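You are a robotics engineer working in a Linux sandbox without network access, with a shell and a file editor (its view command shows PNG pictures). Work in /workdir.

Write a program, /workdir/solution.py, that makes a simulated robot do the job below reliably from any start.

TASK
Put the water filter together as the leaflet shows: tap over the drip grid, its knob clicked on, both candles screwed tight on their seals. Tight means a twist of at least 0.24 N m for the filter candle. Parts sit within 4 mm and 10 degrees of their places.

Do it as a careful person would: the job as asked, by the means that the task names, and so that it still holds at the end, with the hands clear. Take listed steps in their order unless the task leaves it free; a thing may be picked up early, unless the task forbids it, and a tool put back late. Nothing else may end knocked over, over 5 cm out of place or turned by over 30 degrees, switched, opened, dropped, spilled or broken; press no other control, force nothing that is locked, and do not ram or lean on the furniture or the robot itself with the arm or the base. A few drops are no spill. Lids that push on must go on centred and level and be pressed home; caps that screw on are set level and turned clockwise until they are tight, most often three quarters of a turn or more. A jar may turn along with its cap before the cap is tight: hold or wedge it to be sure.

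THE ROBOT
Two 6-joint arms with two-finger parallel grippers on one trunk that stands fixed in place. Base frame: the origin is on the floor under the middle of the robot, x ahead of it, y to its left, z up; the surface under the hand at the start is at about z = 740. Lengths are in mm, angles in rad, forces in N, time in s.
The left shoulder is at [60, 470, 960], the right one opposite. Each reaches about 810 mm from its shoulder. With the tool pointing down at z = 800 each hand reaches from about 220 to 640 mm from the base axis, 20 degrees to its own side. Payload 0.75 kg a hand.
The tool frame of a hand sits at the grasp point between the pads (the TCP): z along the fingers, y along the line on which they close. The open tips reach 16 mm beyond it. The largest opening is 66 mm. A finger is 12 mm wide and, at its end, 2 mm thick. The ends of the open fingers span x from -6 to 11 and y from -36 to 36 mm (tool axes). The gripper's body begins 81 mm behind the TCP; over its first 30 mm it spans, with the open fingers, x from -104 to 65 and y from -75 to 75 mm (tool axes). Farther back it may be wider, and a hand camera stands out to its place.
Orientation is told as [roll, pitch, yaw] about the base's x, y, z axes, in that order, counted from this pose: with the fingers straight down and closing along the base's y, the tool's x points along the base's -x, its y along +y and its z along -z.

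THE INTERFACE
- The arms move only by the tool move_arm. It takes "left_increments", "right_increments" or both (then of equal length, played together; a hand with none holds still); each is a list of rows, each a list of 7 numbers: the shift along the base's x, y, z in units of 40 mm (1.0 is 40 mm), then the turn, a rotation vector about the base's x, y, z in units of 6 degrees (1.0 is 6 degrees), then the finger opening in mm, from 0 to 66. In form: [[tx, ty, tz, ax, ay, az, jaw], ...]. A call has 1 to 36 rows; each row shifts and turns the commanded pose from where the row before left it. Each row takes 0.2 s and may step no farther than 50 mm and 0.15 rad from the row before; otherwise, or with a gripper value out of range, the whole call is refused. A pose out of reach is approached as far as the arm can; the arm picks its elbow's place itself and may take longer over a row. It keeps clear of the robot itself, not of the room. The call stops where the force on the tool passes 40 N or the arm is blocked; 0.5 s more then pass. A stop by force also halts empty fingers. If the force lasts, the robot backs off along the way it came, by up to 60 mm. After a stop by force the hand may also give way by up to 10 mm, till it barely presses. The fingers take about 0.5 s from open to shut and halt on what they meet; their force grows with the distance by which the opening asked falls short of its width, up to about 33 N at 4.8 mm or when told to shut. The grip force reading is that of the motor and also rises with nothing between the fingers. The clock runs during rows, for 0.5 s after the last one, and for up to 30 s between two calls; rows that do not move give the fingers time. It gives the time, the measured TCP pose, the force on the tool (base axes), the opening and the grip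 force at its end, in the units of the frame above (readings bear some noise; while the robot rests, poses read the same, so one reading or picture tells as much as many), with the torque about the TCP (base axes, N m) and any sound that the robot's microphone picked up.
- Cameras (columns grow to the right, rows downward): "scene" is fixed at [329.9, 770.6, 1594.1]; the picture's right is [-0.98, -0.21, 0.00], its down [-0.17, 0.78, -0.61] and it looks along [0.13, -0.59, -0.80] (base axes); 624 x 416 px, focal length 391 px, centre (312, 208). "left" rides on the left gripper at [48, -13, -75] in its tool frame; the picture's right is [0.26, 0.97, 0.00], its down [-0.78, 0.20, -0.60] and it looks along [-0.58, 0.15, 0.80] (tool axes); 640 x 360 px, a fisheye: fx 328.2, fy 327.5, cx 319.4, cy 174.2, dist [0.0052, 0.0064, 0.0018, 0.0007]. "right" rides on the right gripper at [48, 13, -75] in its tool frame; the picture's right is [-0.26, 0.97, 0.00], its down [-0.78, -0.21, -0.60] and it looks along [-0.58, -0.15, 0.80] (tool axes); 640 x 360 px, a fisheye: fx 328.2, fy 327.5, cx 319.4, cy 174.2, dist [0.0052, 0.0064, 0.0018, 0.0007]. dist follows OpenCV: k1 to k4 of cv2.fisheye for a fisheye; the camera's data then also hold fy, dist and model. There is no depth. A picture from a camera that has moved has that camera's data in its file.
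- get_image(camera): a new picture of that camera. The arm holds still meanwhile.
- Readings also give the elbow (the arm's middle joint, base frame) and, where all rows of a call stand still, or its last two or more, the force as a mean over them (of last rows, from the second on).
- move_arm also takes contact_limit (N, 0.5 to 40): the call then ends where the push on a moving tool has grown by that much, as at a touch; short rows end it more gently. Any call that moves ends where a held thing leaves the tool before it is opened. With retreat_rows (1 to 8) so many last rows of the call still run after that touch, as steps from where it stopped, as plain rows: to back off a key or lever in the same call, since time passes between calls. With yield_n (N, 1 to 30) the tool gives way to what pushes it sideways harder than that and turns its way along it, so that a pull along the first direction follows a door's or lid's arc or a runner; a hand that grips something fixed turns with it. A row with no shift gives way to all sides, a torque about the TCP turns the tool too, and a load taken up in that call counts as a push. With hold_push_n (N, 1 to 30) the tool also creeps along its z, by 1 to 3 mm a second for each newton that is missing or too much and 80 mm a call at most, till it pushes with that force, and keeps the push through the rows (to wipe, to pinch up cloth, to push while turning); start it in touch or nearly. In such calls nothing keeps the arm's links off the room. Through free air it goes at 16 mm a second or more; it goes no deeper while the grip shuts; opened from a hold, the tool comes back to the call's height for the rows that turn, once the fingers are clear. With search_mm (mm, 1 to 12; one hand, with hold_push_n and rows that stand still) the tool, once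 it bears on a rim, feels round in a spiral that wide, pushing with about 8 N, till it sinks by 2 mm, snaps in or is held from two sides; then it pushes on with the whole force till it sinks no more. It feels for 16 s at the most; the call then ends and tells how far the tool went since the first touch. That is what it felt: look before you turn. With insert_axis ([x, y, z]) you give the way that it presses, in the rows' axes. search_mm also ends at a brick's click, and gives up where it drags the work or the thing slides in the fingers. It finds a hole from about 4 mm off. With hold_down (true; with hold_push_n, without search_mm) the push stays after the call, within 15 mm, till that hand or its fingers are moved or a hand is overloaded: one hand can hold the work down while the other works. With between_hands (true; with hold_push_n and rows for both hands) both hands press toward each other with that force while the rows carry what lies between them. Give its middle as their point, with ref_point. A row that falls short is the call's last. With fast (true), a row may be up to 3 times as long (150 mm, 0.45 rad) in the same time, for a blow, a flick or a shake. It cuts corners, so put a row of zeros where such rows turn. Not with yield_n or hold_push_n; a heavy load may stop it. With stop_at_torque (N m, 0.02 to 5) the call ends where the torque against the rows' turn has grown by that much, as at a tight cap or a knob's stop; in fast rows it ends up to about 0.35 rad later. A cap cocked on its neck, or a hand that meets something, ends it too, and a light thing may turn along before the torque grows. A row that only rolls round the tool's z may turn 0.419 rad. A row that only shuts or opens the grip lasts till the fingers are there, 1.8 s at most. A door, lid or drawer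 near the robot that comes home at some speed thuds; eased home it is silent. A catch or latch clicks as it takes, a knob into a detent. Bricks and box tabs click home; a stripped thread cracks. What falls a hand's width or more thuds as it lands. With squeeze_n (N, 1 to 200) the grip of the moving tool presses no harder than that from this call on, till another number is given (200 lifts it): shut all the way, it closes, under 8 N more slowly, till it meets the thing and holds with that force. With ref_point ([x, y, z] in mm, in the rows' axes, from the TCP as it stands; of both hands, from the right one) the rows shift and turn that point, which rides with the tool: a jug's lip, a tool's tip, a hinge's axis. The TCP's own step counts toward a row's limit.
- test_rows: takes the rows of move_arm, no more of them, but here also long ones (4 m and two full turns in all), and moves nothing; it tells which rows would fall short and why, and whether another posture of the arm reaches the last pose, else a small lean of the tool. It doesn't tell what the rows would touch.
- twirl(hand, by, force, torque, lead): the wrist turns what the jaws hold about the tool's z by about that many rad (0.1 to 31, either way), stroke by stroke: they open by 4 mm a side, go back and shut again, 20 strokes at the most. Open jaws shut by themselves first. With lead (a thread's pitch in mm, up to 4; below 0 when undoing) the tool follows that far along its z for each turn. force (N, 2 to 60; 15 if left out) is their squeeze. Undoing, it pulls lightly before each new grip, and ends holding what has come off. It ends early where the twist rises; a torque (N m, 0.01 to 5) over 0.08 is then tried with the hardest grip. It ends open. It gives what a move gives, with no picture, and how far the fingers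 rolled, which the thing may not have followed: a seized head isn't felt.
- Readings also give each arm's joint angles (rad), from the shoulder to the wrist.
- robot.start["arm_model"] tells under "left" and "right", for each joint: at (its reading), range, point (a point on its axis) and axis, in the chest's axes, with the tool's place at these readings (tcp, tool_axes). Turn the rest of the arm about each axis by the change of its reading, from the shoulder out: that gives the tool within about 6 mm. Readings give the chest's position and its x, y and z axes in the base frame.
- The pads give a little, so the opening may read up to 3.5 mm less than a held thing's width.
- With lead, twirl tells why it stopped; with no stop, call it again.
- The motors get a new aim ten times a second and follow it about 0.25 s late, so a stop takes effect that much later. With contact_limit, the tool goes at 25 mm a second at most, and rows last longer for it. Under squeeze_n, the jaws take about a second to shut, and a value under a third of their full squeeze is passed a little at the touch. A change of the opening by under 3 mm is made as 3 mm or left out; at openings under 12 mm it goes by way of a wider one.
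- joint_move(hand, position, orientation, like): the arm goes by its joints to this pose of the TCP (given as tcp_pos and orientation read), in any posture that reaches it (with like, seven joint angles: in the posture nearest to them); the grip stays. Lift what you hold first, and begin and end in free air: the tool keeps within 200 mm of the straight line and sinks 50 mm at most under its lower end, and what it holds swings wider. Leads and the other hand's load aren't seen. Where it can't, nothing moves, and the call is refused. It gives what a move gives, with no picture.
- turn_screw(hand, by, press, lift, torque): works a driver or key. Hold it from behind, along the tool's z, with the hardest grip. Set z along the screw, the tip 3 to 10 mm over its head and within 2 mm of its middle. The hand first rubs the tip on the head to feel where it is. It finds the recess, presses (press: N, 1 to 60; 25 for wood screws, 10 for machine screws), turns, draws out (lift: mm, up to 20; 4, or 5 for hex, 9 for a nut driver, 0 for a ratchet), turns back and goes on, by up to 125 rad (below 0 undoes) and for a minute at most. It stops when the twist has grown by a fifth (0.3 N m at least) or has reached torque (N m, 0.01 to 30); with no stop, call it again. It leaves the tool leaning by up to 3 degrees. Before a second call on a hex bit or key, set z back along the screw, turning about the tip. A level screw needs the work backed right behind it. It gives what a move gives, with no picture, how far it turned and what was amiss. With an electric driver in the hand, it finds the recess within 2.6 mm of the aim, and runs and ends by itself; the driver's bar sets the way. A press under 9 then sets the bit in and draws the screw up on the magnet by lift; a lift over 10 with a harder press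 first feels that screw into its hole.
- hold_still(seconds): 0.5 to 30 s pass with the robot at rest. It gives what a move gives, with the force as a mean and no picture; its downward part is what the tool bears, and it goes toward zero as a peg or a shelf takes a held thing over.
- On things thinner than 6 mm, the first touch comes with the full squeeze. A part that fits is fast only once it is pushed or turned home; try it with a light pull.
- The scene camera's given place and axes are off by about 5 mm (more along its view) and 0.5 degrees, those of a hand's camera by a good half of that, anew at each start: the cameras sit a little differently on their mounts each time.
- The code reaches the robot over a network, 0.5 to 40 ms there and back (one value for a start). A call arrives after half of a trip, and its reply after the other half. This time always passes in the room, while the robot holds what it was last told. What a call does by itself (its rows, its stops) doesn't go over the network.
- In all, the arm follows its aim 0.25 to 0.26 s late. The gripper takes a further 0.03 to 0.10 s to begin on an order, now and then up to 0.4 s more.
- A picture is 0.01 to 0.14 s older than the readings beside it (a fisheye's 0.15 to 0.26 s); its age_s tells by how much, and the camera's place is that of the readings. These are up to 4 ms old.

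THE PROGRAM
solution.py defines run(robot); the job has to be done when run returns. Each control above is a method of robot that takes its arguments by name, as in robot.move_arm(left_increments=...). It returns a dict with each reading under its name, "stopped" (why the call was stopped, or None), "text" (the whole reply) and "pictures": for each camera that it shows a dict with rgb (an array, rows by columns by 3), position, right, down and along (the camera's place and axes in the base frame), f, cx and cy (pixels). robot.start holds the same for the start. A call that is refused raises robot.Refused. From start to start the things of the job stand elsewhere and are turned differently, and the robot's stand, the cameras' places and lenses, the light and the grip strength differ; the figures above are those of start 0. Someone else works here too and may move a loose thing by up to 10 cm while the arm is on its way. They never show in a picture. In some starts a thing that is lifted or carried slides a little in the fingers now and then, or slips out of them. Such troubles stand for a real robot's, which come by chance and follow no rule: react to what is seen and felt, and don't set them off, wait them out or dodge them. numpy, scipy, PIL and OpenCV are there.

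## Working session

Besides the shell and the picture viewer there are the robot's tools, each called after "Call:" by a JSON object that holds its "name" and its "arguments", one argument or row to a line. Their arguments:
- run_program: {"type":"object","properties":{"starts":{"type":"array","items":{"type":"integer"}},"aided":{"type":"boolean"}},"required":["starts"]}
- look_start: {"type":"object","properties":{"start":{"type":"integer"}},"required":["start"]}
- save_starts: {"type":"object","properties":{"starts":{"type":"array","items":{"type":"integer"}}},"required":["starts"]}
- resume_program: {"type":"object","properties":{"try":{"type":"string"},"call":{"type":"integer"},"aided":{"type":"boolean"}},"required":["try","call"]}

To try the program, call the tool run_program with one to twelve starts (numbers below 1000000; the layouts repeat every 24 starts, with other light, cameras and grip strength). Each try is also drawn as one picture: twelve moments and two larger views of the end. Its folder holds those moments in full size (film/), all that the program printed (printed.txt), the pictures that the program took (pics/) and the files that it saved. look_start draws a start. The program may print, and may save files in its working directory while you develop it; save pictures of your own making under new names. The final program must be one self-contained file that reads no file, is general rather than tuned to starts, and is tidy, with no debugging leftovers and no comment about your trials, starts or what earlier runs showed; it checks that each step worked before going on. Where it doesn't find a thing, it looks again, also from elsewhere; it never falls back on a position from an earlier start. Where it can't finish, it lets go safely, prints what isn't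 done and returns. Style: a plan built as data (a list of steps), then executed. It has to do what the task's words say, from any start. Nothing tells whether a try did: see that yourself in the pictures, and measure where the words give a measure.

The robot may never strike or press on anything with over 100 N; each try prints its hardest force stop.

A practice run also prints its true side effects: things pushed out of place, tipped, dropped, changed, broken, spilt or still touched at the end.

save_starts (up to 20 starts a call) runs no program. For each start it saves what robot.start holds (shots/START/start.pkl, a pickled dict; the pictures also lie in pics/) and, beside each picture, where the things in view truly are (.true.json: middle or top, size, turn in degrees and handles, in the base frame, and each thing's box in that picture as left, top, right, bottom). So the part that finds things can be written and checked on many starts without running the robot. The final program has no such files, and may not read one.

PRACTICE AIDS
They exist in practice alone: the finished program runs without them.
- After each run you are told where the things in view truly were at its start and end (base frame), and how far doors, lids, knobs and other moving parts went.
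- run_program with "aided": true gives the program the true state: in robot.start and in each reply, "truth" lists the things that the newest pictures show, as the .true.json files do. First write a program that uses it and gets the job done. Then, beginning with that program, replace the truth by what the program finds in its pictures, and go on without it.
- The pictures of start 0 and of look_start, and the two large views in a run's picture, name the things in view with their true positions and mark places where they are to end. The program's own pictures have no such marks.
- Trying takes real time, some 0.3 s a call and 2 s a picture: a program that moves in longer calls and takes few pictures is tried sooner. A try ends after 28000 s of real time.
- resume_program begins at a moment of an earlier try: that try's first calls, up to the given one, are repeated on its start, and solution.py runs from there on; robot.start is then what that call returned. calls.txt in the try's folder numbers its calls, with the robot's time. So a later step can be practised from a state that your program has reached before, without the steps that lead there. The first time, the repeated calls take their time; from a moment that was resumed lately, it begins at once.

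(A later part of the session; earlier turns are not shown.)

```bash
cd /workdir && cat src/e_world.py src/f_find.py
```

```text
# ---------------------------------------------------------------- what is believed about arms, cameras and parts

def carried(lever):
    """Maps the shift and turn of a frame to those of a point that rides on it at this lever."""
    M = np.eye(6)
    M[:3, 3:] = np.cross(np.eye(3), lever).T
    return M


def twice(R):
    return np.kron(np.eye(2), R)


def spread(sideways, upward, tilt, spin):
    return np.diag(np.array([sideways, sideways, upward, tilt, tilt, spin], float) ** 2)


class Belief:
    """Named poses and vectors with the joint covariance of their errors: an extended Kalman filter."""

    def __init__(self):
        self.value, self.index, self.cov = {}, {}, np.zeros((0, 0))

    def rows(self, name):
        return np.eye(len(self.cov))[self.index[name]]

    def set(self, name, value, noise, source=None):
        """Gives an entry a new value, whose error is the noise plus source times the errors so far."""
        if name not in self.index:
            self.index[name] = slice(len(self.cov), len(self.cov) + len(noise))
            self.cov = np.pad(self.cov, (0, len(noise)))
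        F = np.eye(len(self.cov))
        F[self.index[name]] = 0 if source is None else np.pad(source, ((0, 0), (0, len(F) - source.shape[1])))
        self.cov = F @ self.cov @ F.T
        self.cov[self.index[name], self.index[name]] += noise
        self.value[name] = value

    def shifted(self, dx):
        steps = {name: dx[i] for name, i in self.index.items()}
        return {name: v.moved(steps[name][:3], steps[name][3:]) if isinstance(v, Pose) else v + steps[name]
                for name, v in self.value.items()}

    def gain(self, G, information):
        return np.linalg.solve(np.eye(len(G)) + G @ self.cov @ G.T @ information, G @ self.cov).T

    def update(self, G, information, pull):
        """Takes in a measurement of G times the errors, given as information matrix and information vector."""
        K = self.gain(G, information)
        self.value = self.shifted(K @ pull)
        self.cov = self.cov - K @ information @ G @ self.cov
        self.cov = (self.cov + self.cov.T) / 2

    def observe(self, G, residual, sigma):
        information = np.diag(np.broadcast_to(1 / np.square(sigma), len(G)))
        self.update(G, information, information @ residual)


Term = namedtuple("Term", "edges A G offsets strengths contrast aside")
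# samples: how much of a part's edges is in view. match: the share of them that is found. aside: how many of those
# belong to its tray, tap or studs, which alone tell the way it faces.
Sighting = namedtuple("Sighting", "samples match aside")
UNSEEN = Sighting(0, 0.0, 0)
PLAY = 0.0013
MODEL_ERROR = spread(0.2, 0.4, 0.003, 0.004)


def edge_term(view, bodies, index, G, cov, span=None):
    """The edges of bodies[index] as equations in its pose before the camera, whose error is G times that of cov."""
    e, (shape, pose) = edges_of(view, bodies, index), bodies[index]
    if len(e.uv) < 6:
        return None
    points = pose.out(e.points)
    g = twist_jacobian(view, view.pose.into(points), e.normal)[:, :3] @ view.pose.R.T
    A = np.hstack([g, np.cross(points - pose.p, g)])
    if span is None:
        span = int(np.clip(3 * np.sqrt(((A @ (G @ cov @ G.T)) * A).sum(1).max()) + 3, 4, 45))
    contrast = np.minimum(np.linalg.norm(np.log((e.outside + 10) / (e.inside + 10)), axis=1) / 0.6, 1) ** 2
    aside = np.array([any(solid.at) for solid in shape])[e.source[:, 0].astype(int)]
    return Term(e, A, G, *peaks(view, e, span, 3 + span // 12), contrast, aside)


def edge_equations(term, shift, sigma):
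    """Information and pull of a part's edges on its pose before the camera, shifted so far; and how it is seen."""
    r, w = likeliest(term.offsets, term.strengths, term.A @ shift, sigma)
    match = (w * term.contrast).sum() / (term.contrast.sum() + 1e-9)
    if w[term.aside].sum() < max(6, 0.3 * term.aside.sum()):
        w = w * ~term.aside
    weighted = term.A.T * w / (3 * sigma ** 2)
    soften = np.linalg.inv(np.eye(6) + weighted @ term.A @ MODEL_ERROR)
    return (soften @ weighted @ term.A, soften @ weighted @ (r + term.A @ shift),
            Sighting(term.contrast.sum(), match, w[term.aside].sum()))


def best_shift(term, cov):
    """The pose error that fits a part's edges best, sought from many starts within what its covariance allows."""
    values, vectors = np.linalg.eigh(cov)
    root = vectors * np.sqrt(np.maximum(values, 0))
    B = term.A @ root
    blur = np.linalg.norm(B, axis=1)
    u = np.random.default_rng(0).normal(size=(48 if blur.max() > 2 else 6, 6)) * 1.3
    u[0] = 0
    for sigma in np.repeat(np.geomspace(np.maximum(0.8, 0.4 * blur), 0.8, 4), 3, axis=0):
        r, w = likeliest(term.offsets, term.strengths, u @ B.T, sigma[:, None])
        weighted = B.T * w[:, None] / sigma ** 2
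        u = u + np.linalg.solve(weighted @ B + np.eye(6), weighted @ r[..., None] - u[..., None])[..., 0]
    return root @ u[((w * (0.2 + term.contrast)).sum(1) - 0.5 * (u * u).sum(1)).argmax()]


class World(Belief):
    """The true places of the tools, the cameras and the parts, as far as readings and pictures tell them."""

    def __init__(self, robot, arms):
        super().__init__()
        self.robot, self.arms = robot, arms
        self.holder, self.stated_mount = {}, {}
        self.set("scene", View(robot.start["pictures"]["scene"]).pose, spread(5, 7, 0.009, 0.009))
        for hand, arm in arms.items():
            offsets, flex = [0.015, 0.01, 0.01, 0.045, 0.035, 0.045], [0.004] * 6
            backlash = -np.array([0.4, 1.2, 1.5, 0.8, 1.3, 0.6]) / 1000
            self.set((hand, "joints"), np.r_[np.zeros(12), backlash], np.diag(np.r_[offsets, flex, [0.0007] * 6] ** 2))
            self.set((hand, "play"), np.zeros(6), PLAY ** 2 * np.eye(6))
            self.set((hand, "shift"), np.zeros(3), np.diag([64.0, 64.0, 16.0]))
            self.set((hand, "mount"), nominal_mount(SIDES[hand]), spread(2.5, 2.5, 0.0035, 0.0035))
            self.observe(self.frame(hand)[1][:3], np.zeros(3), 4.0)
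            self.stated_mount[hand] = arm.reading.inv() @ View(robot.start["pictures"][hand]).pose

    # ---- frames

    def joint_error(self, hand, q, sense):
        features = np.hstack([np.eye(6), np.diag(gravity_levers(q)), np.diag(sense)])
        return features @ self.value[hand, "joints"] + self.value[hand, "play"], features

    def links(self, hand, q):
        """The true chain of an arm at the readings q."""
        c = chain(hand, q + self.joint_error(hand, q, self.arms[hand].sense)[0])
        return c._replace(tool=c.tool.moved(self.value[hand, "shift"]))

    def readings_for(self, hand, tool):
        """The joint readings at which the tool truly has this pose."""
        q, arm = joints_for(hand, tool.moved(-self.value[hand, "shift"])), self.arms[hand]
        way = q - self.joint_error(hand, q, arm.sense)[0] - arm.q
        return q - self.joint_error(hand, q, np.where(np.abs(way) > 0.004, np.sign(way), arm.sense))[0]

    def frame(self, name):
        """The pose of a tool, camera or part in the room, and how it depends on the errors."""
        if name in SIDES:
            arm = self.arms[name]
            c, features = self.links(name, arm.q), self.joint_error(name, arm.q, arm.sense)[1]
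            G = c.jacobian @ (features @ self.rows((name, "joints")) + self.rows((name, "play")))
            G[:3] += self.rows((name, "shift"))
            return c.tool, G
        hand = name[0] if isinstance(name, tuple) else self.holder.get(name)
        if hand is None:
            return self.value[name], self.rows(name)
        tool, G = self.frame(hand)
        return tool @ self.value[name], carried(tool.R @ self.value[name].p) @ G + twice(tool.R) @ self.rows(name)

    def pose(self, name):
        if name in SIDES:
            return self.links(name, self.arms[name].q).tool
        return self.pose(self.holder[name]) @ self.value[name] if self.holder.get(name) else self.value[name]

    @property
    def parts(self):
        return list(self.holder)

    def held_by(self, hand):
        return next((part for part, holder in self.holder.items() if holder == hand), None)

    # ---- changes

    def put(self, part, pose, noise, on=None):
        """The part now stands at this pose; on names the part or tool from which its place and tilt were reckoned."""
        source = None
        if on is not None:
            base, G = self.frame(on)
            source = np.diag([1, 1, 1, 1, 1, 0]) @ carried(pose.p - base.p) @ G
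        self.holder[part] = None
        self.set(part, pose, noise, source)

    def put_down(self, part, pose, doubt, floor=0.0):
        """The part now stands level below this pose, on the table or on a floor so far above it."""
        unevenness = 2.0 if floor else 0.2
        self.put(part, Pose([*pose.p[:2], TABLE + floor], about_z(pose.yaw)),
                 spread(doubt, unevenness, unevenness ** 2 / 100, doubt / 70))

    def forget(self, parts):
        self.holder = {part: hand for part, hand in self.holder.items() if part not in parts}

    def hold(self, part, hand, pose_in_tool):
        self.holder[part] = hand
        self.set(part, pose_in_tool, np.zeros((6, 6)))

    def loosen(self, name, noise):
        """Adds doubt to a pose; a held part turns about the point between the pads."""
        M = carried(self.value[name].p) if self.holder.get(name) else np.eye(6)
        self.cov[self.index[name], self.index[name]] += M @ noise @ M.T

    def loosen_together(self, parts, noise):
        S = sum(self.rows(part).T @ carried(self.value[part].p - self.value[parts[0]].p) for part in parts)
        self.cov += S @ noise @ S.T

    def age_play(self):
        for hand, arm in self.arms.items():
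            kept, arm.travelled = np.exp(-arm.travelled / 0.25), 0.0
            self.set((hand, "play"), kept * self.value[hand, "play"], (1 - kept ** 2) * PLAY ** 2 * np.eye(6),
                     kept * self.rows((hand, "play")))

    # ---- pictures

    def take(self, camera):
        """A new picture, with its camera's true pose and with the robot blanked out."""
        view = View(self.robot.get_image(camera=camera)["pictures"][camera])
        view.camera = (camera, "mount") if camera in SIDES else camera
        if camera in SIDES:
            self.arms[camera].stand_at(view.pose @ self.stated_mount[camera].inv(), self.arms[camera].q)
        self.age_play()
        return view

    def hide_robot(self, view):
        view.pose, view.free = self.frame(view.camera)[0], np.ones_like(view.free)
        for hand, arm in self.arms.items():
            c, hulls = self.links(hand, arm.q), finger_hulls(arm.width)
            own = view.camera == (hand, "mount")
            hulls = [c.tool.out(hull) for hull in (hulls if own else hulls + PALM_HULLS)]
            limbs = [(c.shoulder, c.elbow, 70), (c.elbow, c.wrist, 45), (c.wrist, c.tool.out([0, 0, -110]), 45)]
            blank_out(view, hulls + ([] if own else [limb_hull(*limb) for limb in limbs]), 4)

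    def term(self, view, part, span=None):
        view.pose, camera_errors = self.frame(view.camera)
        pose, G = self.frame(part)
        bodies = [(SHAPES[kind_of(p)], self.pose(p)) for p in self.parts]
        return edge_term(view, bodies, self.parts.index(part), G - carried(pose.p - view.pose.p) @ camera_errors, self.cov, span)

    def swing_camera(self, view):
        """Finds the turn of a hand's camera at which all parts together fit best, while it is still far off."""
        terms = [(t.edges, self.pose(p)) for p in self.parts if (t := self.term(view, p, 4))]
        if not terms:
            return
        score = cv2.dilate(np.vstack([responses(view, e, 45)[0] for e, _ in terms]), np.ones((1, 3)))
        J = np.vstack([twist_jacobian(view, view.pose.into(p.out(e.points)), e.normal)[:, 3:] for e, p in terms])
        score, J = score[::1 + len(J) // 500], J[::1 + len(J) // 500]
        fine, coarse = np.arange(-0.1, 0.101, 0.005), np.arange(-0.075, 0.076, 0.015)
        turns = np.stack(np.meshgrid(fine, fine, coarse), -1).reshape(-1, 3)
        totals = [score[np.arange(len(J)), np.clip(np.round(w @ J.T).astype(int) + 45, 0, 90)].sum(1)
                  for w in np.array_split(turns, 8)]
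        best, G = -view.pose.R @ turns[np.concatenate(totals).argmax()], self.frame(view.camera)[1]
        self.observe(G, np.r_[0, 0, 0, best], np.array([6, 6, 6, 0.012, 0.012, 0.012]))

    def fit(self, view, parts=None):
        """Corrects the belief by a picture, and tells how well each part was seen where it is now believed to be."""
        self.hide_robot(view)
        prior_value, prior_cov = dict(self.value), self.cov
        G = self.frame(view.camera)[1][3:]
        if view.camera != "scene" and np.trace(G @ self.cov @ G.T) > 0.02 ** 2:
            self.swing_camera(view)
        worth = {p: t.contrast.sum() for p in parts or self.parts if (t := self.term(view, p, 4))}
        seen, trusted = {}, []
        for part in sorted(worth, key=worth.get, reverse=True):
            term = self.term(view, part)
            if term:
                information, pull, seen[part] = edge_equations(term, best_shift(term, term.G @ self.cov @ term.G.T), 0.8)
                if seen[part].match > 0.3:
                    self.update(term.G, information, pull)
                    trusted.append(part)
        for sigma in (1.2, 0.7):
            terms = {p: t for p in trusted if (t := self.term(view, p, 4))}
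            dx = np.zeros(len(self.cov))
            for name, v in prior_value.items():
                dx[self.index[name]] = v.to(self.value[name]) if isinstance(v, Pose) else self.value[name] - v
            self.value, self.cov = dict(prior_value), prior_cov
            if not terms:
                break
            G, shifts = np.vstack([t.G for t in terms.values()]), np.zeros((len(terms), 6))
            for _ in range(4):
                equations = [edge_equations(t, shift, sigma) for t, shift in zip(terms.values(), shifts)]
                information = block_diag(*[e[0] for e in equations])
                pull = np.concatenate([e[1] for e in equations]) + information @ G @ dx
                shifts = (G @ (self.gain(G, information) @ pull - dx)).reshape(-1, 6)
            self.update(G, information, pull)
            seen.update({p: e[2] for p, e in zip(terms, equations)})
        view.pose = self.frame(view.camera)[0]
        return seen

    def measure_mount(self, hand, view):
        """Finds how a hand's camera sits, from its picture of the fingers; tells whether they were clear enough."""
        mount, fit = fit_mount(view, nominal_mount(SIDES[hand]), self.arms[hand].width)
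        if fit > 0.7:
            self.observe(self.rows((hand, "mount")), self.value[hand, "mount"].to(mount),
                         np.array([0.3, 0.3, 0.5, 0.0025, 0.0025, 0.0025]))
        return fit > 0.7


# ---------------------------------------------------------------- finding the parts and the table

# A level ring of a part, at a height and a place in its frame, that shows a colour ("not ..." for any other).
Mark = namedtuple("Mark", "colour z inner outer at", defaults=((0, 0),))
MARKS = {
    "stand": [Mark("blue", 68, 60, 90), Mark("blue", 60, 0, 50), Mark("not blue", 68, 102, 112),
              Mark("blue", 12, 0, 29, (TAP, 0)), Mark("not blue", 10, 0, 8, (TAP + 52, 0)),
              Mark("not blue", 10, 0, 8, (TAP + 20, 50)), Mark("not blue", 10, 0, 8, (TAP + 20, -50))],
    "grid": [Mark("pale", 17, 18, 28), Mark("not pale", 12, 40, 48)],
    "tap tank": [Mark("ice", 60, 0, 75), Mark("not ice", 60, 125, 135), Mark("tinted", 38, 0, 9, (TAP, 0)),
                 Mark("not tinted", 36, 0, 8, (TAP + 34, 0)), Mark("not tinted", 36, 0, 8, (TAP + 14, 36)),
                 Mark("not tinted", 36, 0, 8, (TAP + 14, -36))],
    "knob": [Mark("red", 13, 0, 10), Mark("not red", 9, 22, 28)],
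    "cage": [Mark("pale", 32, 8, 27), Mark("pale", 60, 0, 5), Mark("not pale", 32, 38, 46)],
    "dish": [Mark("blue", 22, 45, 86), Mark("not blue", 8, 0, 13), Mark("not blue", 25, 100, 110)],
    "cartridge": [Mark("dark", 48, 0, 24), Mark("not dark", 35, 42, 50)],
    "candle tank": [Mark("stud", 27, 0, 5, (STUD, 0)), Mark("not blue", 27, 15, 24, (STUD, 0)),
                    Mark("stud", 27, 0, 5, (-STUD, 0)), Mark("not blue", 27, 15, 24, (-STUD, 0)), Mark("not ice", 40, 0, 70)],
    "seal": [Mark("red", 7, 10, 16), Mark("not red", 5, 23, 29)],
    "candle": [Mark("pale", 62, 0, 20), Mark("not pale", 62, 34, 42)],
    "lid": [Mark("blue", 14, 60, 87), Mark("blue", 10, 0, 11), Mark("not blue", 13, 97, 107)],
}
CELL = 3.0
SEARCH_X, SEARCH_Y = np.meshgrid(np.arange(130, 880, CELL), np.arange(-700, 1000, CELL), indexing="ij")

Find = namedtuple("Find", "score kind pose")
Ground = namedtuple("Ground", "floor cells")
Table = namedtuple("Table", "front right left")


def ramp(x, a, b):
    return np.clip((x - a) / (b - a), 0, 1)


class Chart:
    """A picture's colours, measured against the wood of the table and laid out on level planes."""

    def __init__(self, view):
        self.view = view
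        log = np.log(view.rgb + 6)
        tones = np.dstack([log[..., 0] - log[..., 1], log[..., 2] - log[..., 1], log[..., 1]])
        middle = (abs(SEARCH_X - 540) < 220) & (abs(SEARCH_Y - 150) < 550)
        uv, free = self.plane(0)
        wood = view.sample(tones, uv)[middle & free]
        wood = wood[(wood[:, 0] > 0.03) & (wood[:, 0] < 0.4) & (wood[:, 1] < -0.2)]
        red, blue, light = np.moveaxis(tones - (np.median(wood, 0) if len(wood) > 200 else [0.13, -0.3, 4.9]), 2, 0)
        tinted = ramp(blue, 0.09, 0.16) * ramp(blue, 0.55, 0.42) * ramp(red, 0.05, 0)
        colours = {
            "blue": ramp(blue, 0.38, 0.52) * ramp(red, -0.15, -0.28), "stud": ramp(blue, 0.2, 0.45) * ramp(red, -0.1, -0.24),
            "red": ramp(red, 0.1, 0.26), "tinted": tinted, "pale": tinted * ramp(light, -0.35, -0.08),
            "ice": tinted * ramp(red, -0.1, -0.16) * ramp(light, -0.8, -0.55),
            "dark": ramp(light, -0.6, -0.9) * ramp(blue, 0.55, 0.42),
            "wood": ramp(abs(blue), 0.15, 0.09) * ramp(abs(red), 0.1, 0.06) * ramp(light, -0.7, -0.45)}
        self.colours = {name: (255 * share).astype(np.uint8) for name, share in colours.items()}

    def plane(self, z):
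        """The pixels of a level plane's cells, and which of them can be seen."""
        uv = self.view.pixels(np.dstack([SEARCH_X, SEARCH_Y, np.full_like(SEARCH_X, TABLE + z)]))
        return uv, self.view.sample(self.view.free, uv, 0) > 0

    def shows(self, mark, floor):
        """For each cell, how much of this mark is seen round it."""
        uv, free = self.plane(floor + mark.z)
        colour = self.view.sample(self.colours[mark.colour.split()[-1]], uv) / 255
        colour = np.where(free, 1 - colour, 0.8) if mark.colour.startswith("not") else np.where(free, colour, 0.3)
        n = int(mark.outer / CELL)
        r = CELL * np.hypot(*np.mgrid[-n:n + 1, -n:n + 1])
        ring = ((r >= mark.inner) & (r <= mark.outer)).astype(np.float32)
        return cv2.filter2D(colour.astype(np.float32), -1, ring / ring.sum())

    def guesses(self, kind, ground, count):
        """The likeliest places for a kind of part, by its colours alone."""
        floor, allowed = ground
        layers = [(np.array(mark.at) / CELL, np.log(np.maximum(self.shows(mark, floor), 0.01))) for mark in MARKS[kind]]
        yaws = np.arange(72) * np.pi / 36 if any(at.any() for at, _ in layers) else [0.0]
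        best, best_yaw = np.full(allowed.shape, -np.inf), np.zeros(allowed.shape)
        for yaw in yaws:
            total = sum(np.roll(layer, np.round(-about_z(yaw)[:2, :2] @ at).astype(int), (0, 1)) for at, layer in layers)
            best_yaw, best = np.where(total > best, yaw, best_yaw), np.maximum(best, total)
        best = np.where(allowed, np.exp(best / np.sqrt(len(layers) + 2)), 0)
        for _ in range(count):
            i = np.unravel_index(best.argmax(), best.shape)
            if best[i] < 0.42:
                return
            yield best[i], Pose([SEARCH_X[i], SEARCH_Y[i], TABLE + floor], about_z(best_yaw[i]))
            best[np.hypot(SEARCH_X - SEARCH_X[i], SEARCH_Y - SEARCH_Y[i]) < 12 + RADIUS[kind] / 3] = 0

    def table_votes(self):
        """Which cells of the table's plane are seen as wood (1), as something else (-1) or not at all (0)."""
        uv, free = self.plane(0)
        return np.where(self.view.sample(self.colours["wood"], uv) > 127, 1, -1) * free


def table_from(votes):
    """The front, right and left edges of the table, from the votes of several pictures."""
    wood, seen = np.any(np.array(votes) > 0, axis=0), np.any(np.array(votes) != 0, axis=0)

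    def edge(axis, band, places, start, step):
        count, share = (np.compress(band, a, axis).sum(axis) for a in (seen, wood))
        i = np.abs(places - start).argmin()
        while 0 < i < len(places) - 1 and count[i] > 12 and share[i] > 0.45 * count[i]:
            i += step
        return float(places[i - step])

    xs, ys = SEARCH_X[:, 0], SEARCH_Y[0]
    return Table(edge(1, abs(ys - 150) < 500, xs, 340, -1),
                 edge(0, abs(xs - 560) < 240, ys, -330, -1), edge(0, abs(xs - 560) < 240, ys, 600, 1))


def discs(part, pose):
    """Middles and radii of the discs that a part covers on the table."""
    return [(pose.out([*s.at, 0])[:2], max(c[0] for c in s.profile)) for s in SHAPES[kind_of(part)]]


def gaps_to(points, others):
    """The distance from each point on the table to the nearest of these discs."""
    return np.min([np.linalg.norm(points - middle, axis=-1) - radius for middle, radius in others] +
                  [np.full(points.shape[:-1], 999.0)], axis=0)


def try_out(view, kind, pose, bodies):
    """How well the edges of a part are seen near a guessed pose, and the pose at which they fit."""
    for doubt in (6.0, 1.5):
        cov = spread(doubt, doubt / 6, doubt / 1000, doubt / 70)
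        term = edge_term(view, bodies + [(SHAPES[kind], pose)], len(bodies), np.eye(6), cov)
        if term is None:
            return UNSEEN, pose
        shift = best_shift(term, cov)
        pose, seen = pose.moved(shift[:3], shift[3:]), edge_equations(term, shift, 0.8)[2]
    return seen, pose


def finds_of(charts, kind, ground, bodies, count):
    """Places where a part of this kind may be, each judged by all the pictures that show it."""
    guesses, finds = [], []
    for look, guess in sorted((g for chart in charts for g in chart.guesses(kind, ground, count)), key=lambda g: -g[0]):
        if len(guesses) < count + 2 and all(np.linalg.norm(g.to(guess) * [1, 1, 1, 0, 0, 60]) > 14 for g in guesses):
            guesses.append(guess)
            trials = [try_out(chart.view, kind, guess, bodies) for chart in charts]
            agreed = [seen.samples * seen.match for seen, _ in trials]
            score = np.sqrt(look) * sum(agreed) / (sum(seen.samples for seen, _ in trials) + 6)
            finds.append(Find(score, kind, trials[np.argmax(agreed)][1]))
    return finds


def search(charts, wanted, known, ground):
    """Finds as many parts of each kind as are wanted, upright on this ground and beside the known parts."""
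    known, chosen = list(known), []
    for group in ([k for k in wanted if RADIUS[k] > 50], [k for k in wanted if RADIUS[k] <= 50]):
        bodies = [(SHAPES[kind], pose) for kind, pose in known]
        taken = [disc for kind, pose in known if pose.p[2] > TABLE + ground.floor - 2 for disc in discs(kind, pose)]
        room = gaps_to(np.dstack([SEARCH_X, SEARCH_Y]), taken)
        free = lambda kind: Ground(ground.floor, ground.cells & (room > RADIUS[kind] - 12))
        finds = [find for kind in sorted(set(group)) for find in
                 finds_of(charts, kind, free(kind), bodies, 3 + 2 * group.count(kind))]
        spots = []
        for find in sorted((f for f in finds if f.score > 0.42), key=lambda f: -f.score):
            near = lambda f: np.linalg.norm(f.pose.p - find.pose.p) < RADIUS[f.kind] + RADIUS[find.kind] - 12
            spot = next((spot for spot in spots if near(next(iter(spot.values())))), None)
            spots.append({find.kind: find}) if spot is None else spot.setdefault(find.kind, find)
        scores = np.array([[spot[kind].score if kind in spot else 0 for spot in spots] for kind in group])
        pairs = zip(*linear_sum_assignment(scores.reshape(len(group), len(spots)), maximize=True))
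        chosen += [spots[j][group[i]] for i, j in pairs if group[i] in spots[j]]
        known += [(find.kind, find.pose) for find in chosen]
    return chosen
```

```bash
cd /workdir && cat src/g_plan.py src/g_room.py
```

```text
# ---------------------------------------------------------------- grasps and free ways

class Trouble(Exception):
    """Something did not go as it should."""


# radius: 0 round the part's axis, else astride its rim. height: of the pinch over the foot. inset: of the pinch from
# the fingertips. width: of what is pinched. lean: the most that the fingers may lean. weight: of the part (N).
Pinch = namedtuple("Pinch", "radius height inset width lean weight squeeze", defaults=(200,))
PINCHES = {
    "stand": Pinch(92.7, 66.0, 4.0, 4, 0.80, 0.0),
    "grid": Pinch(0, 14.0, 4.5, 60, 0.55, 0.3),
    "tap tank": Pinch(86.7, 106.0, 11.0, 3, 0.66, 3.0),
    "knob": Pinch(0, 10.0, 6.5, 26, 0.55, 0.1),
    "cage": Pinch(0, 54.0, 11.0, 14, 0.66, 0.8),
    "dish": Pinch(86.2, 23.5, 8.0, 7, 0.66, 1.2),
    "cartridge": Pinch(0, 47.0, 6.0, 54, 0.66, 0.5),
    "candle tank": Pinch(86.7, 84.0, 11.0, 3, 0.66, 2.8),
    "seal": Pinch(0, 5.5, 3.5, 34, 0.40, 0.05, 4),
    "candle": Pinch(0, 56.0, 6.0, 50, 0.55, 1.6),
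    "lid": Pinch(0, 34.0, 10.0, 28, 0.66, 1.2),
}
HULLS = {kind: hull_points(kind) for kind in SHAPES}
PALM = np.array([(x, y, -81) for x in np.linspace(-45, 65, 7) for y in np.linspace(-75, 75, 9)]
                + [(x, y, z) for x in (-115, -95, -75, -55) for y in (-35, -12, 12, 35) for z in (-78, -120)]
                + [(x, y, -130) for x in (-45, 10, 65) for y in (-75, -25, 25, 75)]
                + [(x, y, -70) for x in (40, 60) for y in (-22, 0, 22)], float)
FINGER = np.vstack([np.linspace(FINGER_HULLS[0][i], FINGER_HULLS[0][j], 7) for i, j in ((1, 3), (2, 5))]
                   + [[(15.5, 31, -50), (26, 18, -50), (-28, 7, -57), (18, 33, -70)]])
FOREARM = 42.0
EASY_REACH, FULL_REACH = 568.0, 592.0

Grasp = namedtuple("Grasp", "hand bearing side lean")
Move = namedtuple("Move", "cost grasp target")
NO_MOVE = Move(np.inf, None, None)
LEANS = (0, 0.13, -0.13, 0.26, -0.26, 0.39, 0.52, 0.65, 0.78)


def hand_points(opening):
    return np.vstack([*on_fingers(FINGER, opening), PALM])


def forearm_points(links):
    return np.vstack([np.linspace(links.elbow, links.wrist, 9), links.tool.out([0, 0, -160])])


def gap_for(kind):
    """The opening with which the fingers go to a part."""
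    return min(66.0, PINCHES[kind].width + 18.0)


def loose_for(kind):
    """The opening with which they let it go."""
    return min(66.0, PINCHES[kind].width + 8.0)


def tool_on(kind, pose, grasp):
    """The tool's pose for a grasp of a part that stands at pose; bearing counts in the room."""
    pinch = PINCHES[kind]
    R = tool_axes(grasp.bearing + grasp.side * np.pi / 2, grasp.lean)
    point = pose.out(pinch.radius * level(grasp.bearing - pose.yaw) + pinch.height * UP)
    return Pose(point - R @ [2.5, 0, 16 - pinch.inset], R)


def effort(hand, tool):
    """How awkward a tool pose is for an arm; infinite where it cannot be had."""
    q = joints_for(hand, tool)
    if not within_range(q):
        return np.inf
    return (max(0, 0.95 - q[2]) * 3.5) ** 2 + (max(0, 0.7 - q[4]) * 4) ** 2 + (q[3] / 1.5) ** 2 + (q[5] / 2.4) ** 2


def stances(hand, kind, pose, lean, offset, lift):
    """Effort, grasp and tool pose for each way to hold a part at this pose, and so much higher, with this lean."""
    found = []
    for side, k in product((-1, 1) if PINCHES[kind].radius else (1,), range(24)):
        grasp = Grasp(hand, k * np.pi / 12 + offset, side, lean)
        tool = tool_on(kind, pose, grasp)
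        cost = effort(hand, tool.up(lift))
        if cost < np.inf and (cost := max(cost, effort(hand, tool))) < np.inf:
            found.append((cost, grasp, tool))
    return found


def drawn_in(hand, tool, reach=FULL_REACH):
    """The tool pose, brought towards the shoulder until the wrist is within this reach."""
    w = wrist_from_shoulder(hand, tool)
    excess = np.hypot(w[0], w[1]) - np.sqrt(max(reach ** 2 - w[2] ** 2, 200 ** 2))
    return tool.moved(-max(excess, 0) * level(bearing(w)))


def line(a, b, step=12.0):
    d = a.to(b)
    n = int(max(np.linalg.norm(d[:3]), 200 * np.linalg.norm(d[3:])) / step) + 2
    return [a.moved(t * d[:3], t * d[3:]) for t in np.linspace(0, 1, n)]


def climb(hand, tool, height, swing, reach):
    """Poses that lead up to a height, within reach; once well up, they swing round the shoulder by so much."""
    shoulder, poses = Pose(shoulder_of(hand)), [tool]
    rise, reach = max(0.0, height - tool.p[2]), np.clip(np.linalg.norm(wrist_from_shoulder(hand, tool)), reach, FULL_REACH)
    for h in np.linspace(0, rise, int(rise / 12) + 2)[1:]:
        swung = shoulder @ Pose(R=about_z(swing * ramp(h, 30, 130))) @ shoulder.inv()
        poses.append(drawn_in(hand, swung @ tool.up(h), reach))
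    return poses


def paced(hand, path, step):
    """Joint angles along a path, spaced for a gentle start and a gentle end."""
    tools = [chain(hand, q).tool for q in path]
    strides = [a.to(b) for a, b in zip(tools, tools[1:])]
    way = np.r_[0, np.cumsum([max(np.linalg.norm(d[:3]), 180 * np.linalg.norm(d[3:]), 1e-6) for d in strides])]
    stops = [0.0]
    while stops[-1] < way[-1]:
        stops.append(stops[-1] + min(step, 5 + stops[-1], 2.5 + 0.4 * (way[-1] - stops[-1])))
    return list(np.array([np.interp(stops[1:], way, column) for column in np.array(path).T]).T)


class Space:
    """Distances between a hand, with what it holds, and everything else."""

    def __init__(self, world):
        self.world = world

    def arm_points(self, hand, q, opening):
        c = self.world.links(hand, q)
        return np.vstack([c.tool.out(hand_points(opening))[::3], forearm_points(c)])

    def clearance(self, hand, tools, opening, load=None, skip=(), places=None):
        """The least gap at these tool poses. load is a kind and its pose in the tool; places replaces the parts'."""
        local = hand_points(opening)
        gap = min(40.0, min(tool.out(local[2 * len(FINGER):])[:, 2].min() for tool in tools) - TABLE)
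        if load:
            local = np.vstack([local, load[1].out(HULLS[load[0]])])
        bodies = [(np.vstack([tool.out(local) for tool in tools]), 0),
                  (np.vstack([forearm_points(chain(hand, joints_for(hand, tool))) for tool in tools]), FOREARM)]
        if places is None:
            places = {p: self.world.pose(p) for p in self.world.parts if self.world.holder[p] != hand}
        for part, pose in places.items():
            for points, girth in bodies if part not in skip else ():
                kind, q, within = kind_of(part), pose.into(points), gap + girth
                near = (q[:, 2] < HEIGHT[kind] + within) & (np.hypot(q[:, 0], q[:, 1]) < EXTENT[kind] + within)
                if near.any():
                    gap = min(gap, distance_to(kind, q[near]).min() - girth)
        return gap

    def gap_to_other_arm(self, hand, qs):
        other = self.world.arms[other_than(hand)]
        theirs = cKDTree(self.arm_points(other.hand, other.q, other.width))
        return min(theirs.query(self.arm_points(hand, q, 40))[0].min() for q in qs) - 45

    def route(self, hand, goal):
        """Legs of joint angles that lead to the goal: straight there, or up, across and down."""
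        world, arm = self.world, self.world.arms[hand]
        part, start = world.held_by(hand), world.pose(hand)
        load, opening = part and (kind_of(part), world.value[part]), max(arm.width, arm.jaw)
        if not within_range(world.readings_for(hand, goal) * 0.995 + [0, 0, 0.03, 0, 0, 0]):
            raise Trouble("a pose is out of reach")
        wanted = min(16, self.clearance(hand, [start], opening, load) - 1, self.clearance(hand, [goal], opening, load) - 1)
        (low, high), routes = sorted([start.p[2], goal.p[2]]), []
        heights = [low - 1, high] + [low + h for h in (25, 50, 85, 120, 160, 200, 250, 300, 350, 400) if low + h < 1200]
        manners = [(0, EASY_REACH)] + [(swing, FULL_REACH) for swing in (0, 0.2, -0.2, 0.4, -0.4)]
        for (swing, reach), height in product(manners, heights):
            up, down = (climb(hand, end, height, swing * (end.p[2] < low + 60), reach) for end in (start, goal))
            a, b = up[-1], down[-1]
            qa, qb = world.readings_for(hand, a), world.readings_for(hand, b)
            legs = [[world.readings_for(hand, t) for t in up],
                    list(np.linspace(qa, qb, int(np.abs(qb - qa).max() / 0.04 + np.linalg.norm(a.p - b.p) / 30) + 2)),
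                    [world.readings_for(hand, t) for t in down[::-1]]]
            across = [world.links(hand, q).tool for q in legs[1]]
            ends = self.clearance(hand, up + down, opening, load) - wanted
            far = np.linalg.norm(a.p[:2] - b.p[:2]) > 60
            middle = self.clearance(hand, across, opening, load) - (16 if far else wanted)
            floor = min(t.out(load[1].out(HULLS[load[0]]) if load else [[0, 0, 16]])[:, 2].min() for t in across) - TABLE
            margin = min(ends, middle, floor - 15 * far, self.gap_to_other_arm(hand, sum(legs, [])[::2]))
            routes.append((margin, [leg for leg in legs if np.abs(leg[-1] - leg[0]).max() > 0.002]))
            if margin >= 0:
                break
        margin, legs = max(routes, key=lambda r: r[0])
        if margin < -12:
            raise Trouble("there is no free way")
        return legs

    def outlook(self, hand, point, distance, heading=None):
        """A tool pose in free air from which the hand's camera shows this point above the fingers."""
        mount, options = self.world.value[hand, "mount"], []
        sight = mount.out(distance * unit(np.array([0, -0.22, 1])))
        for k, lean in product(range(24), (-0.4, -0.2, 0, 0.2, 0.4, 0.6)):
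            R = tool_axes(k * np.pi / 12, lean)
            tool = Pose(point - R @ sight, R)
            away = 0 if heading is None else wrap(k * np.pi / 12 - heading) ** 2
            options.append((effort(hand, tool) + 3 * lean ** 2 + away, tool))
        for cost, tool in sorted(options, key=lambda o: o[0]):
            if cost < np.inf and self.clearance(hand, [tool], 66) > 25:
                return tool
        return None

    def cramp(self, hand, part, tool, opening, places):
        """A cost for how near the open hand comes to other things on its way down to this pose."""
        last, way = (self.clearance(hand, [tool.up(h) for h in heights], opening, skip=[part], places=places)
                     for heights in ((0,), (10, 25, 45)))
        return np.inf if min(last, way) < 1.5 else (max(0, 14 - min(last + 6, way)) / 7) ** 2

    def best_move(self, part, source, target, turns=None, places=None, lift=35, most_lean=0.7):
        """The cheapest way to take a part at source and set it at target.

        turns lists the turns about the upright that the part may be given; None allows any.
        """
        kind, options = kind_of(part), []
        for hand, lean in product(SIDES, [a for a in LEANS if abs(a) <= min(most_lean, PINCHES[kind].lean)]):
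            takes = stances(hand, kind, source, lean, 0, 35)
            for angle in turns or [0] if takes else ():
                for (c1, g1, t1), (c2, g2, t2) in product(takes, stances(hand, kind, target, lean, angle, lift)):
                    twist = abs(wrap(g2.bearing - g1.bearing - angle))
                    if g1.side == g2.side and (turns is None or twist < 0.01):
                        blind = bool(PINCHES[kind].radius) and g1.side != SIDES[hand]
                        options.append((c1 + c2 + 4 * lean ** 2 + 0.1 * twist + blind, g1, t1, g2, t2))
        best, cramps = NO_MOVE, {}
        for cost, g1, t1, g2, t2 in sorted(options, key=lambda o: o[0]):
            if cost >= best.cost:
                break
            for end, g, t, opening in ((0, g1, t1, gap_for(kind)), (1, g2, t2, loose_for(kind))):
                if cost < best.cost:
                    if (end, g) not in cramps:
                        cramps[end, g] = self.cramp(g.hand, part, t, opening, places)
                    cost += cramps[end, g]
            if cost < best.cost:
                best = Move(cost, g1, Pose(target.p, about_z(source.yaw + g2.bearing - g1.bearing)))
        return best


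def other_than(hand):
    return "left" if hand == "right" else "right"


# ---------------------------------------------------------------- room on the table

# on: the part that takes it. at: its foot in that part's frame. entry: how far above its seat the two first meet.
# drop: how far above its seat it is let go. push: with which it is seated (N). stir: the radius of the circles in
# which it feels its way in. lean: the most that the fingers may lean there. yaws: the ways it may face, counted from
# the tray (None: any). rest: how far above its seat it stays until it is screwed down.
Seat = namedtuple("Seat", "on at entry drop push stir lean yaws rest", defaults=(None, 0.0))
SEATS = {
    "grid": Seat("stand", (TAP, 0, 5.8), 9, 3, 0.0, 0, 0.4),
    "tap tank": Seat("stand", (0, 0, 61.8), 10, 0, 2.0, 3.0, 0.7, (0,)),
    "knob": Seat("tap tank", (TAP, 0, 48.0), 10, 0, 1.5, 2.5, 0.4),
    "cage": Seat("tap tank", (0, 0, 11.8), 22, 1, 0.0, 0, 0.3),
    "dish": Seat("tap tank", (0, 0, 110.0), 8, 0, 2.0, 4.0, 0.7),
    "cartridge": Seat("dish", (0, 0, -28.0), 44, 8, 0.0, 0, 0.7),
    "candle tank": Seat("dish", (0, 0, 23.5), 8, 0, 2.0, 4.0, 0.6, (0.05 - np.pi / 2, 0.05 + np.pi / 2)),
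    "seal 1": Seat("candle tank", (STUD, 0, 11.7), 30, 14, 0.0, 0, 0.2),
    "seal 2": Seat("candle tank", (-STUD, 0, 11.7), 30, 14, 0.0, 0, 0.2),
    "candle 1": Seat("candle tank", (STUD, 0, 21.0), 21, 9.2, 3.0, 0, 0.2, rest=9.2),
    "candle 2": Seat("candle tank", (-STUD, 0, 21.0), 21, 9.2, 3.0, 0, 0.2, rest=9.2),
    "lid": Seat("candle tank", (0, 0, 85.2), 10, 0, 2.0, 4.0, 0.4),
}
FLOORS = {"stand": 59.0, "tap tank": 4.0, "dish": 12.3, "candle tank": 11.0}
BUILDER = "right"
BUILDING_REACH = 462.0
FARTHEST_PLACE = 690.0
HANDY = 6.0


class Room:
    """Plans where things must stand so that the stand can be drawn within reach of both hands and built upon."""

    def __init__(self, world, space):
        self.world, self.space, self.table = world, space, None
        self.fitted, self.drawn, self.came_from = [], False, {}

    def loose(self):
        return [part for part in SEATS if part not in self.fitted]

    def vessels(self):
        """The stand and the vessels that are stacked on it, from the bottom up."""
        return [part for part in FLOORS if part == "stand" or part in self.fitted]

    def stack_on(self, base):
        """A part with all that has been fitted on it."""
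        return [base] + [p for part in self.fitted if SEATS[part].on == base for p in self.stack_on(part)]

    def work_spot(self):
        """Where the stand is well on the table, and the top of the finished filter is within the builder's reach."""
        stand, shoulder = self.world.pose("stand"), shoulder_of(BUILDER)
        x = np.clip(self.table.front + 88, 375, 420)
        y = shoulder[1] - SIDES[BUILDER] * np.sqrt(BUILDING_REACH ** 2 - (x - shoulder[0]) ** 2)
        return stand if self.drawn else Pose([x, y, TABLE], stand.R)

    def next_pull(self):
        """A pinch at the leading point of the stand's lip, and how far towards the work spot that hand can draw it."""
        stand = self.world.pose("stand")
        way = self.work_spot().p - stand.p
        grasps = [Grasp(hand, bearing(way), side, lean) for hand, side, lean in product(SIDES, (-1, 1), LEANS)]
        for share in (1.0, 0.85, 0.7, 0.5, 0.3):
            ends = [end.up(z) for end in (stand, stand.moved(share * way)) for z in (0, 30)]
            cost, grasp = min((max(effort(g.hand, tool_on("stand", end, g)) for end in ends) + 4 * g.lean ** 2, g)
                              for g in grasps)
            if cost < HANDY - 1.5:
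                return grasp, ends[-1].p
        raise Trouble("the stand is out of reach")

    def lane(self):
        """The discs that the stand and its tray will pass over, with their margins."""
        ways = [self.work_spot()] if self.drawn else line(self.world.pose("stand"), self.work_spot(), 25)
        return [(middle, radius + (15 if radius > 50 else 25)) for pose in ways for middle, radius in discs("stand", pose)]

    def places_when(self, part):
        """Where everything will be once it is this part's turn, and its seat then."""
        places = {p: self.world.pose(p) for p in self.world.parts}
        if part != "grid":
            places["stand"] = self.work_spot()
        for name, seat in SEATS.items():
            pose = Pose(places[seat.on].out(seat.at), places["stand"].R @ about_z((seat.yaws or [0])[0]))
            if name == part:
                return places, pose
            if name not in self.fitted or not self.drawn:
                places[name] = pose

    def way_to_seat(self, part, source, moving=()):
        places, target = self.places_when(part)
        places = {p: pose for p, pose in places.items() if p not in moving or list(SEATS).index(p) < list(SEATS).index(part)}
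        seat = SEATS[part]
        turns = seat.yaws and [wrap(places["stand"].yaw + yaw - source.yaw) for yaw in seat.yaws]
        return self.space.best_move(part, source, target.up(seat.drop), turns, places, seat.entry - seat.drop + 8, seat.lean)

    def in_lane(self, part):
        lane = self.lane()
        return any(gaps_to(middle, lane) < radius for middle, radius in discs(part, self.world.pose(part)))

    def misplaced(self):
        """The loose parts that are in the stand's way, or out of reach for their step; the large ones first."""
        parts = [p for p in self.loose() if self.in_lane(p)]
        parts += [p for p in self.loose() if p not in parts and self.way_to_seat(p, self.world.pose(p), parts).cost > HANDY]
        return sorted(parts, key=lambda p: (p == "lid") - 2 * (RADIUS[kind_of(p)] > 50) - RADIUS[kind_of(p)] / 100)

    def free_points(self, part, taken, least):
        """Points on the table where the part has room, and how much."""
        radius = EXTENT[kind_of(part)]
        edge = 22 + 0.8 * radius
        x, y = np.meshgrid(np.arange(self.table.front + edge, FARTHEST_PLACE, 15),
                           np.arange(self.table.right + edge, self.table.left - edge, 15))
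        points = np.column_stack([x.ravel(), y.ravel()])
        room = gaps_to(points, taken) - radius
        return points[room > least], room[room > least]

    def covered(self, parts):
        return [disc for p in parts for disc in discs(p, self.world.pose(p))]

    def place_for(self, part, moving, reserved, handy):
        """A place out of the stand's way; if handy, one from which the part can be fitted.

        It also tells whether one of the parts that are moving is still there.
        """
        world, source = self.world, self.world.pose(part)
        others = [p for p in world.parts if p != part]
        taken = self.covered([p for p in others if p not in moving]) + reserved + [(m, r - 15) for m, r in self.lane()]
        points, room = self.free_points(part, taken, 20)
        users = [other_than(BUILDER) if part in ("tap tank", "dish", "knob") else BUILDER] if handy else SIDES
        reach = np.min([np.linalg.norm(points - shoulder_of(h)[:2], axis=1) for h in users], 0) - PINCHES[kind_of(part)].radius
        beside = np.linalg.norm(points - self.work_spot().p[:2], axis=1)
        blocked = gaps_to(points, self.covered(others)) - EXTENT[kind_of(part)] < 20
        cost = (np.maximum(reach - (560 if RADIUS[kind_of(part)] < 50 else 590), 0) / 25 + np.maximum(300 - reach, 0) / 40
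                + np.maximum(205 - beside, 0) / 15 + np.maximum(45 - room, 0) / 12 + blocked
                + np.linalg.norm(points - source.p[:2], axis=1) / 150)
        for _ in range(12 if len(points) else 0):
            i = cost.argmin()
            place = Pose([*points[i], TABLE], source.R)
            if cost[i] < np.inf and (not handy or self.way_to_seat(part, place, moving).cost < HANDY - 1):
                return place, blocked[i]
            cost[np.linalg.norm(points - points[i], axis=1) < 35] = np.inf
        return None, True

    def move_to(self, part, place):
        """The move that takes a part to a place, or else to where the other hand can take it over."""
        source = self.world.pose(part)
        move = lambda a, b: self.space.best_move(part, a, b, [0] if part in ("tap tank", "candle tank") else None)
        direct = move(source, place)
        if direct.cost < HANDY:
            return direct
        points, room = self.free_points(part, self.covered([p for p in self.world.parts if p != part]), 15)
        reach = np.max([np.linalg.norm(points - shoulder_of(h)[:2], axis=1) for h in SIDES], axis=0)
        for i in np.argsort(reach + 2 * np.maximum(35 - room, 0))[:40:4]:
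            first = move(source, Pose([*points[i], TABLE]))
            if first.cost < HANDY and move(first.target, place).cost < HANDY:
                return first
        return direct

    def next_move(self, parts):
        """The first of these parts that can be shifted now, and its move; at the least, one out of the stand's way."""
        for handy, group in ((True, parts), (False, [p for p in parts if self.in_lane(p)])):
            reserved = []
            for k, part in enumerate(group):
                place, blocked = self.place_for(part, group[k + 1:], reserved, handy)
                move = NO_MOVE if blocked else self.move_to(part, place)
                if move.grasp:
                    return part, move
                reserved += discs(part, place) if place else []
        return None, NO_MOVE

    def spare_place(self, part):
        """The nearest free place on the table at which a held part can be set down."""
        world, hand, source = self.world, self.world.holder[part], self.world.pose(part)
        standing = [p for p in world.parts if not world.holder[p]]
        points = self.free_points(part, self.covered(standing), 20)[0]
        points = points[np.argsort(np.linalg.norm(points - self.came_from.get(part, source.p)[:2], axis=1))]
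        for point, angle in product(points[::2], (0, 0.6, -0.6, 1.2, -1.2)):
            place = Pose([*point, TABLE], about_z(source.yaw + angle))
            tool = place @ world.value[part].inv()
            if (max(effort(hand, tool), effort(hand, tool.up(30))) < HANDY - 2
                    and self.space.cramp(hand, part, tool, loose_for(kind_of(part)), None) < 2):
                return place
        raise Trouble(f"there is no place for the {part}")
```

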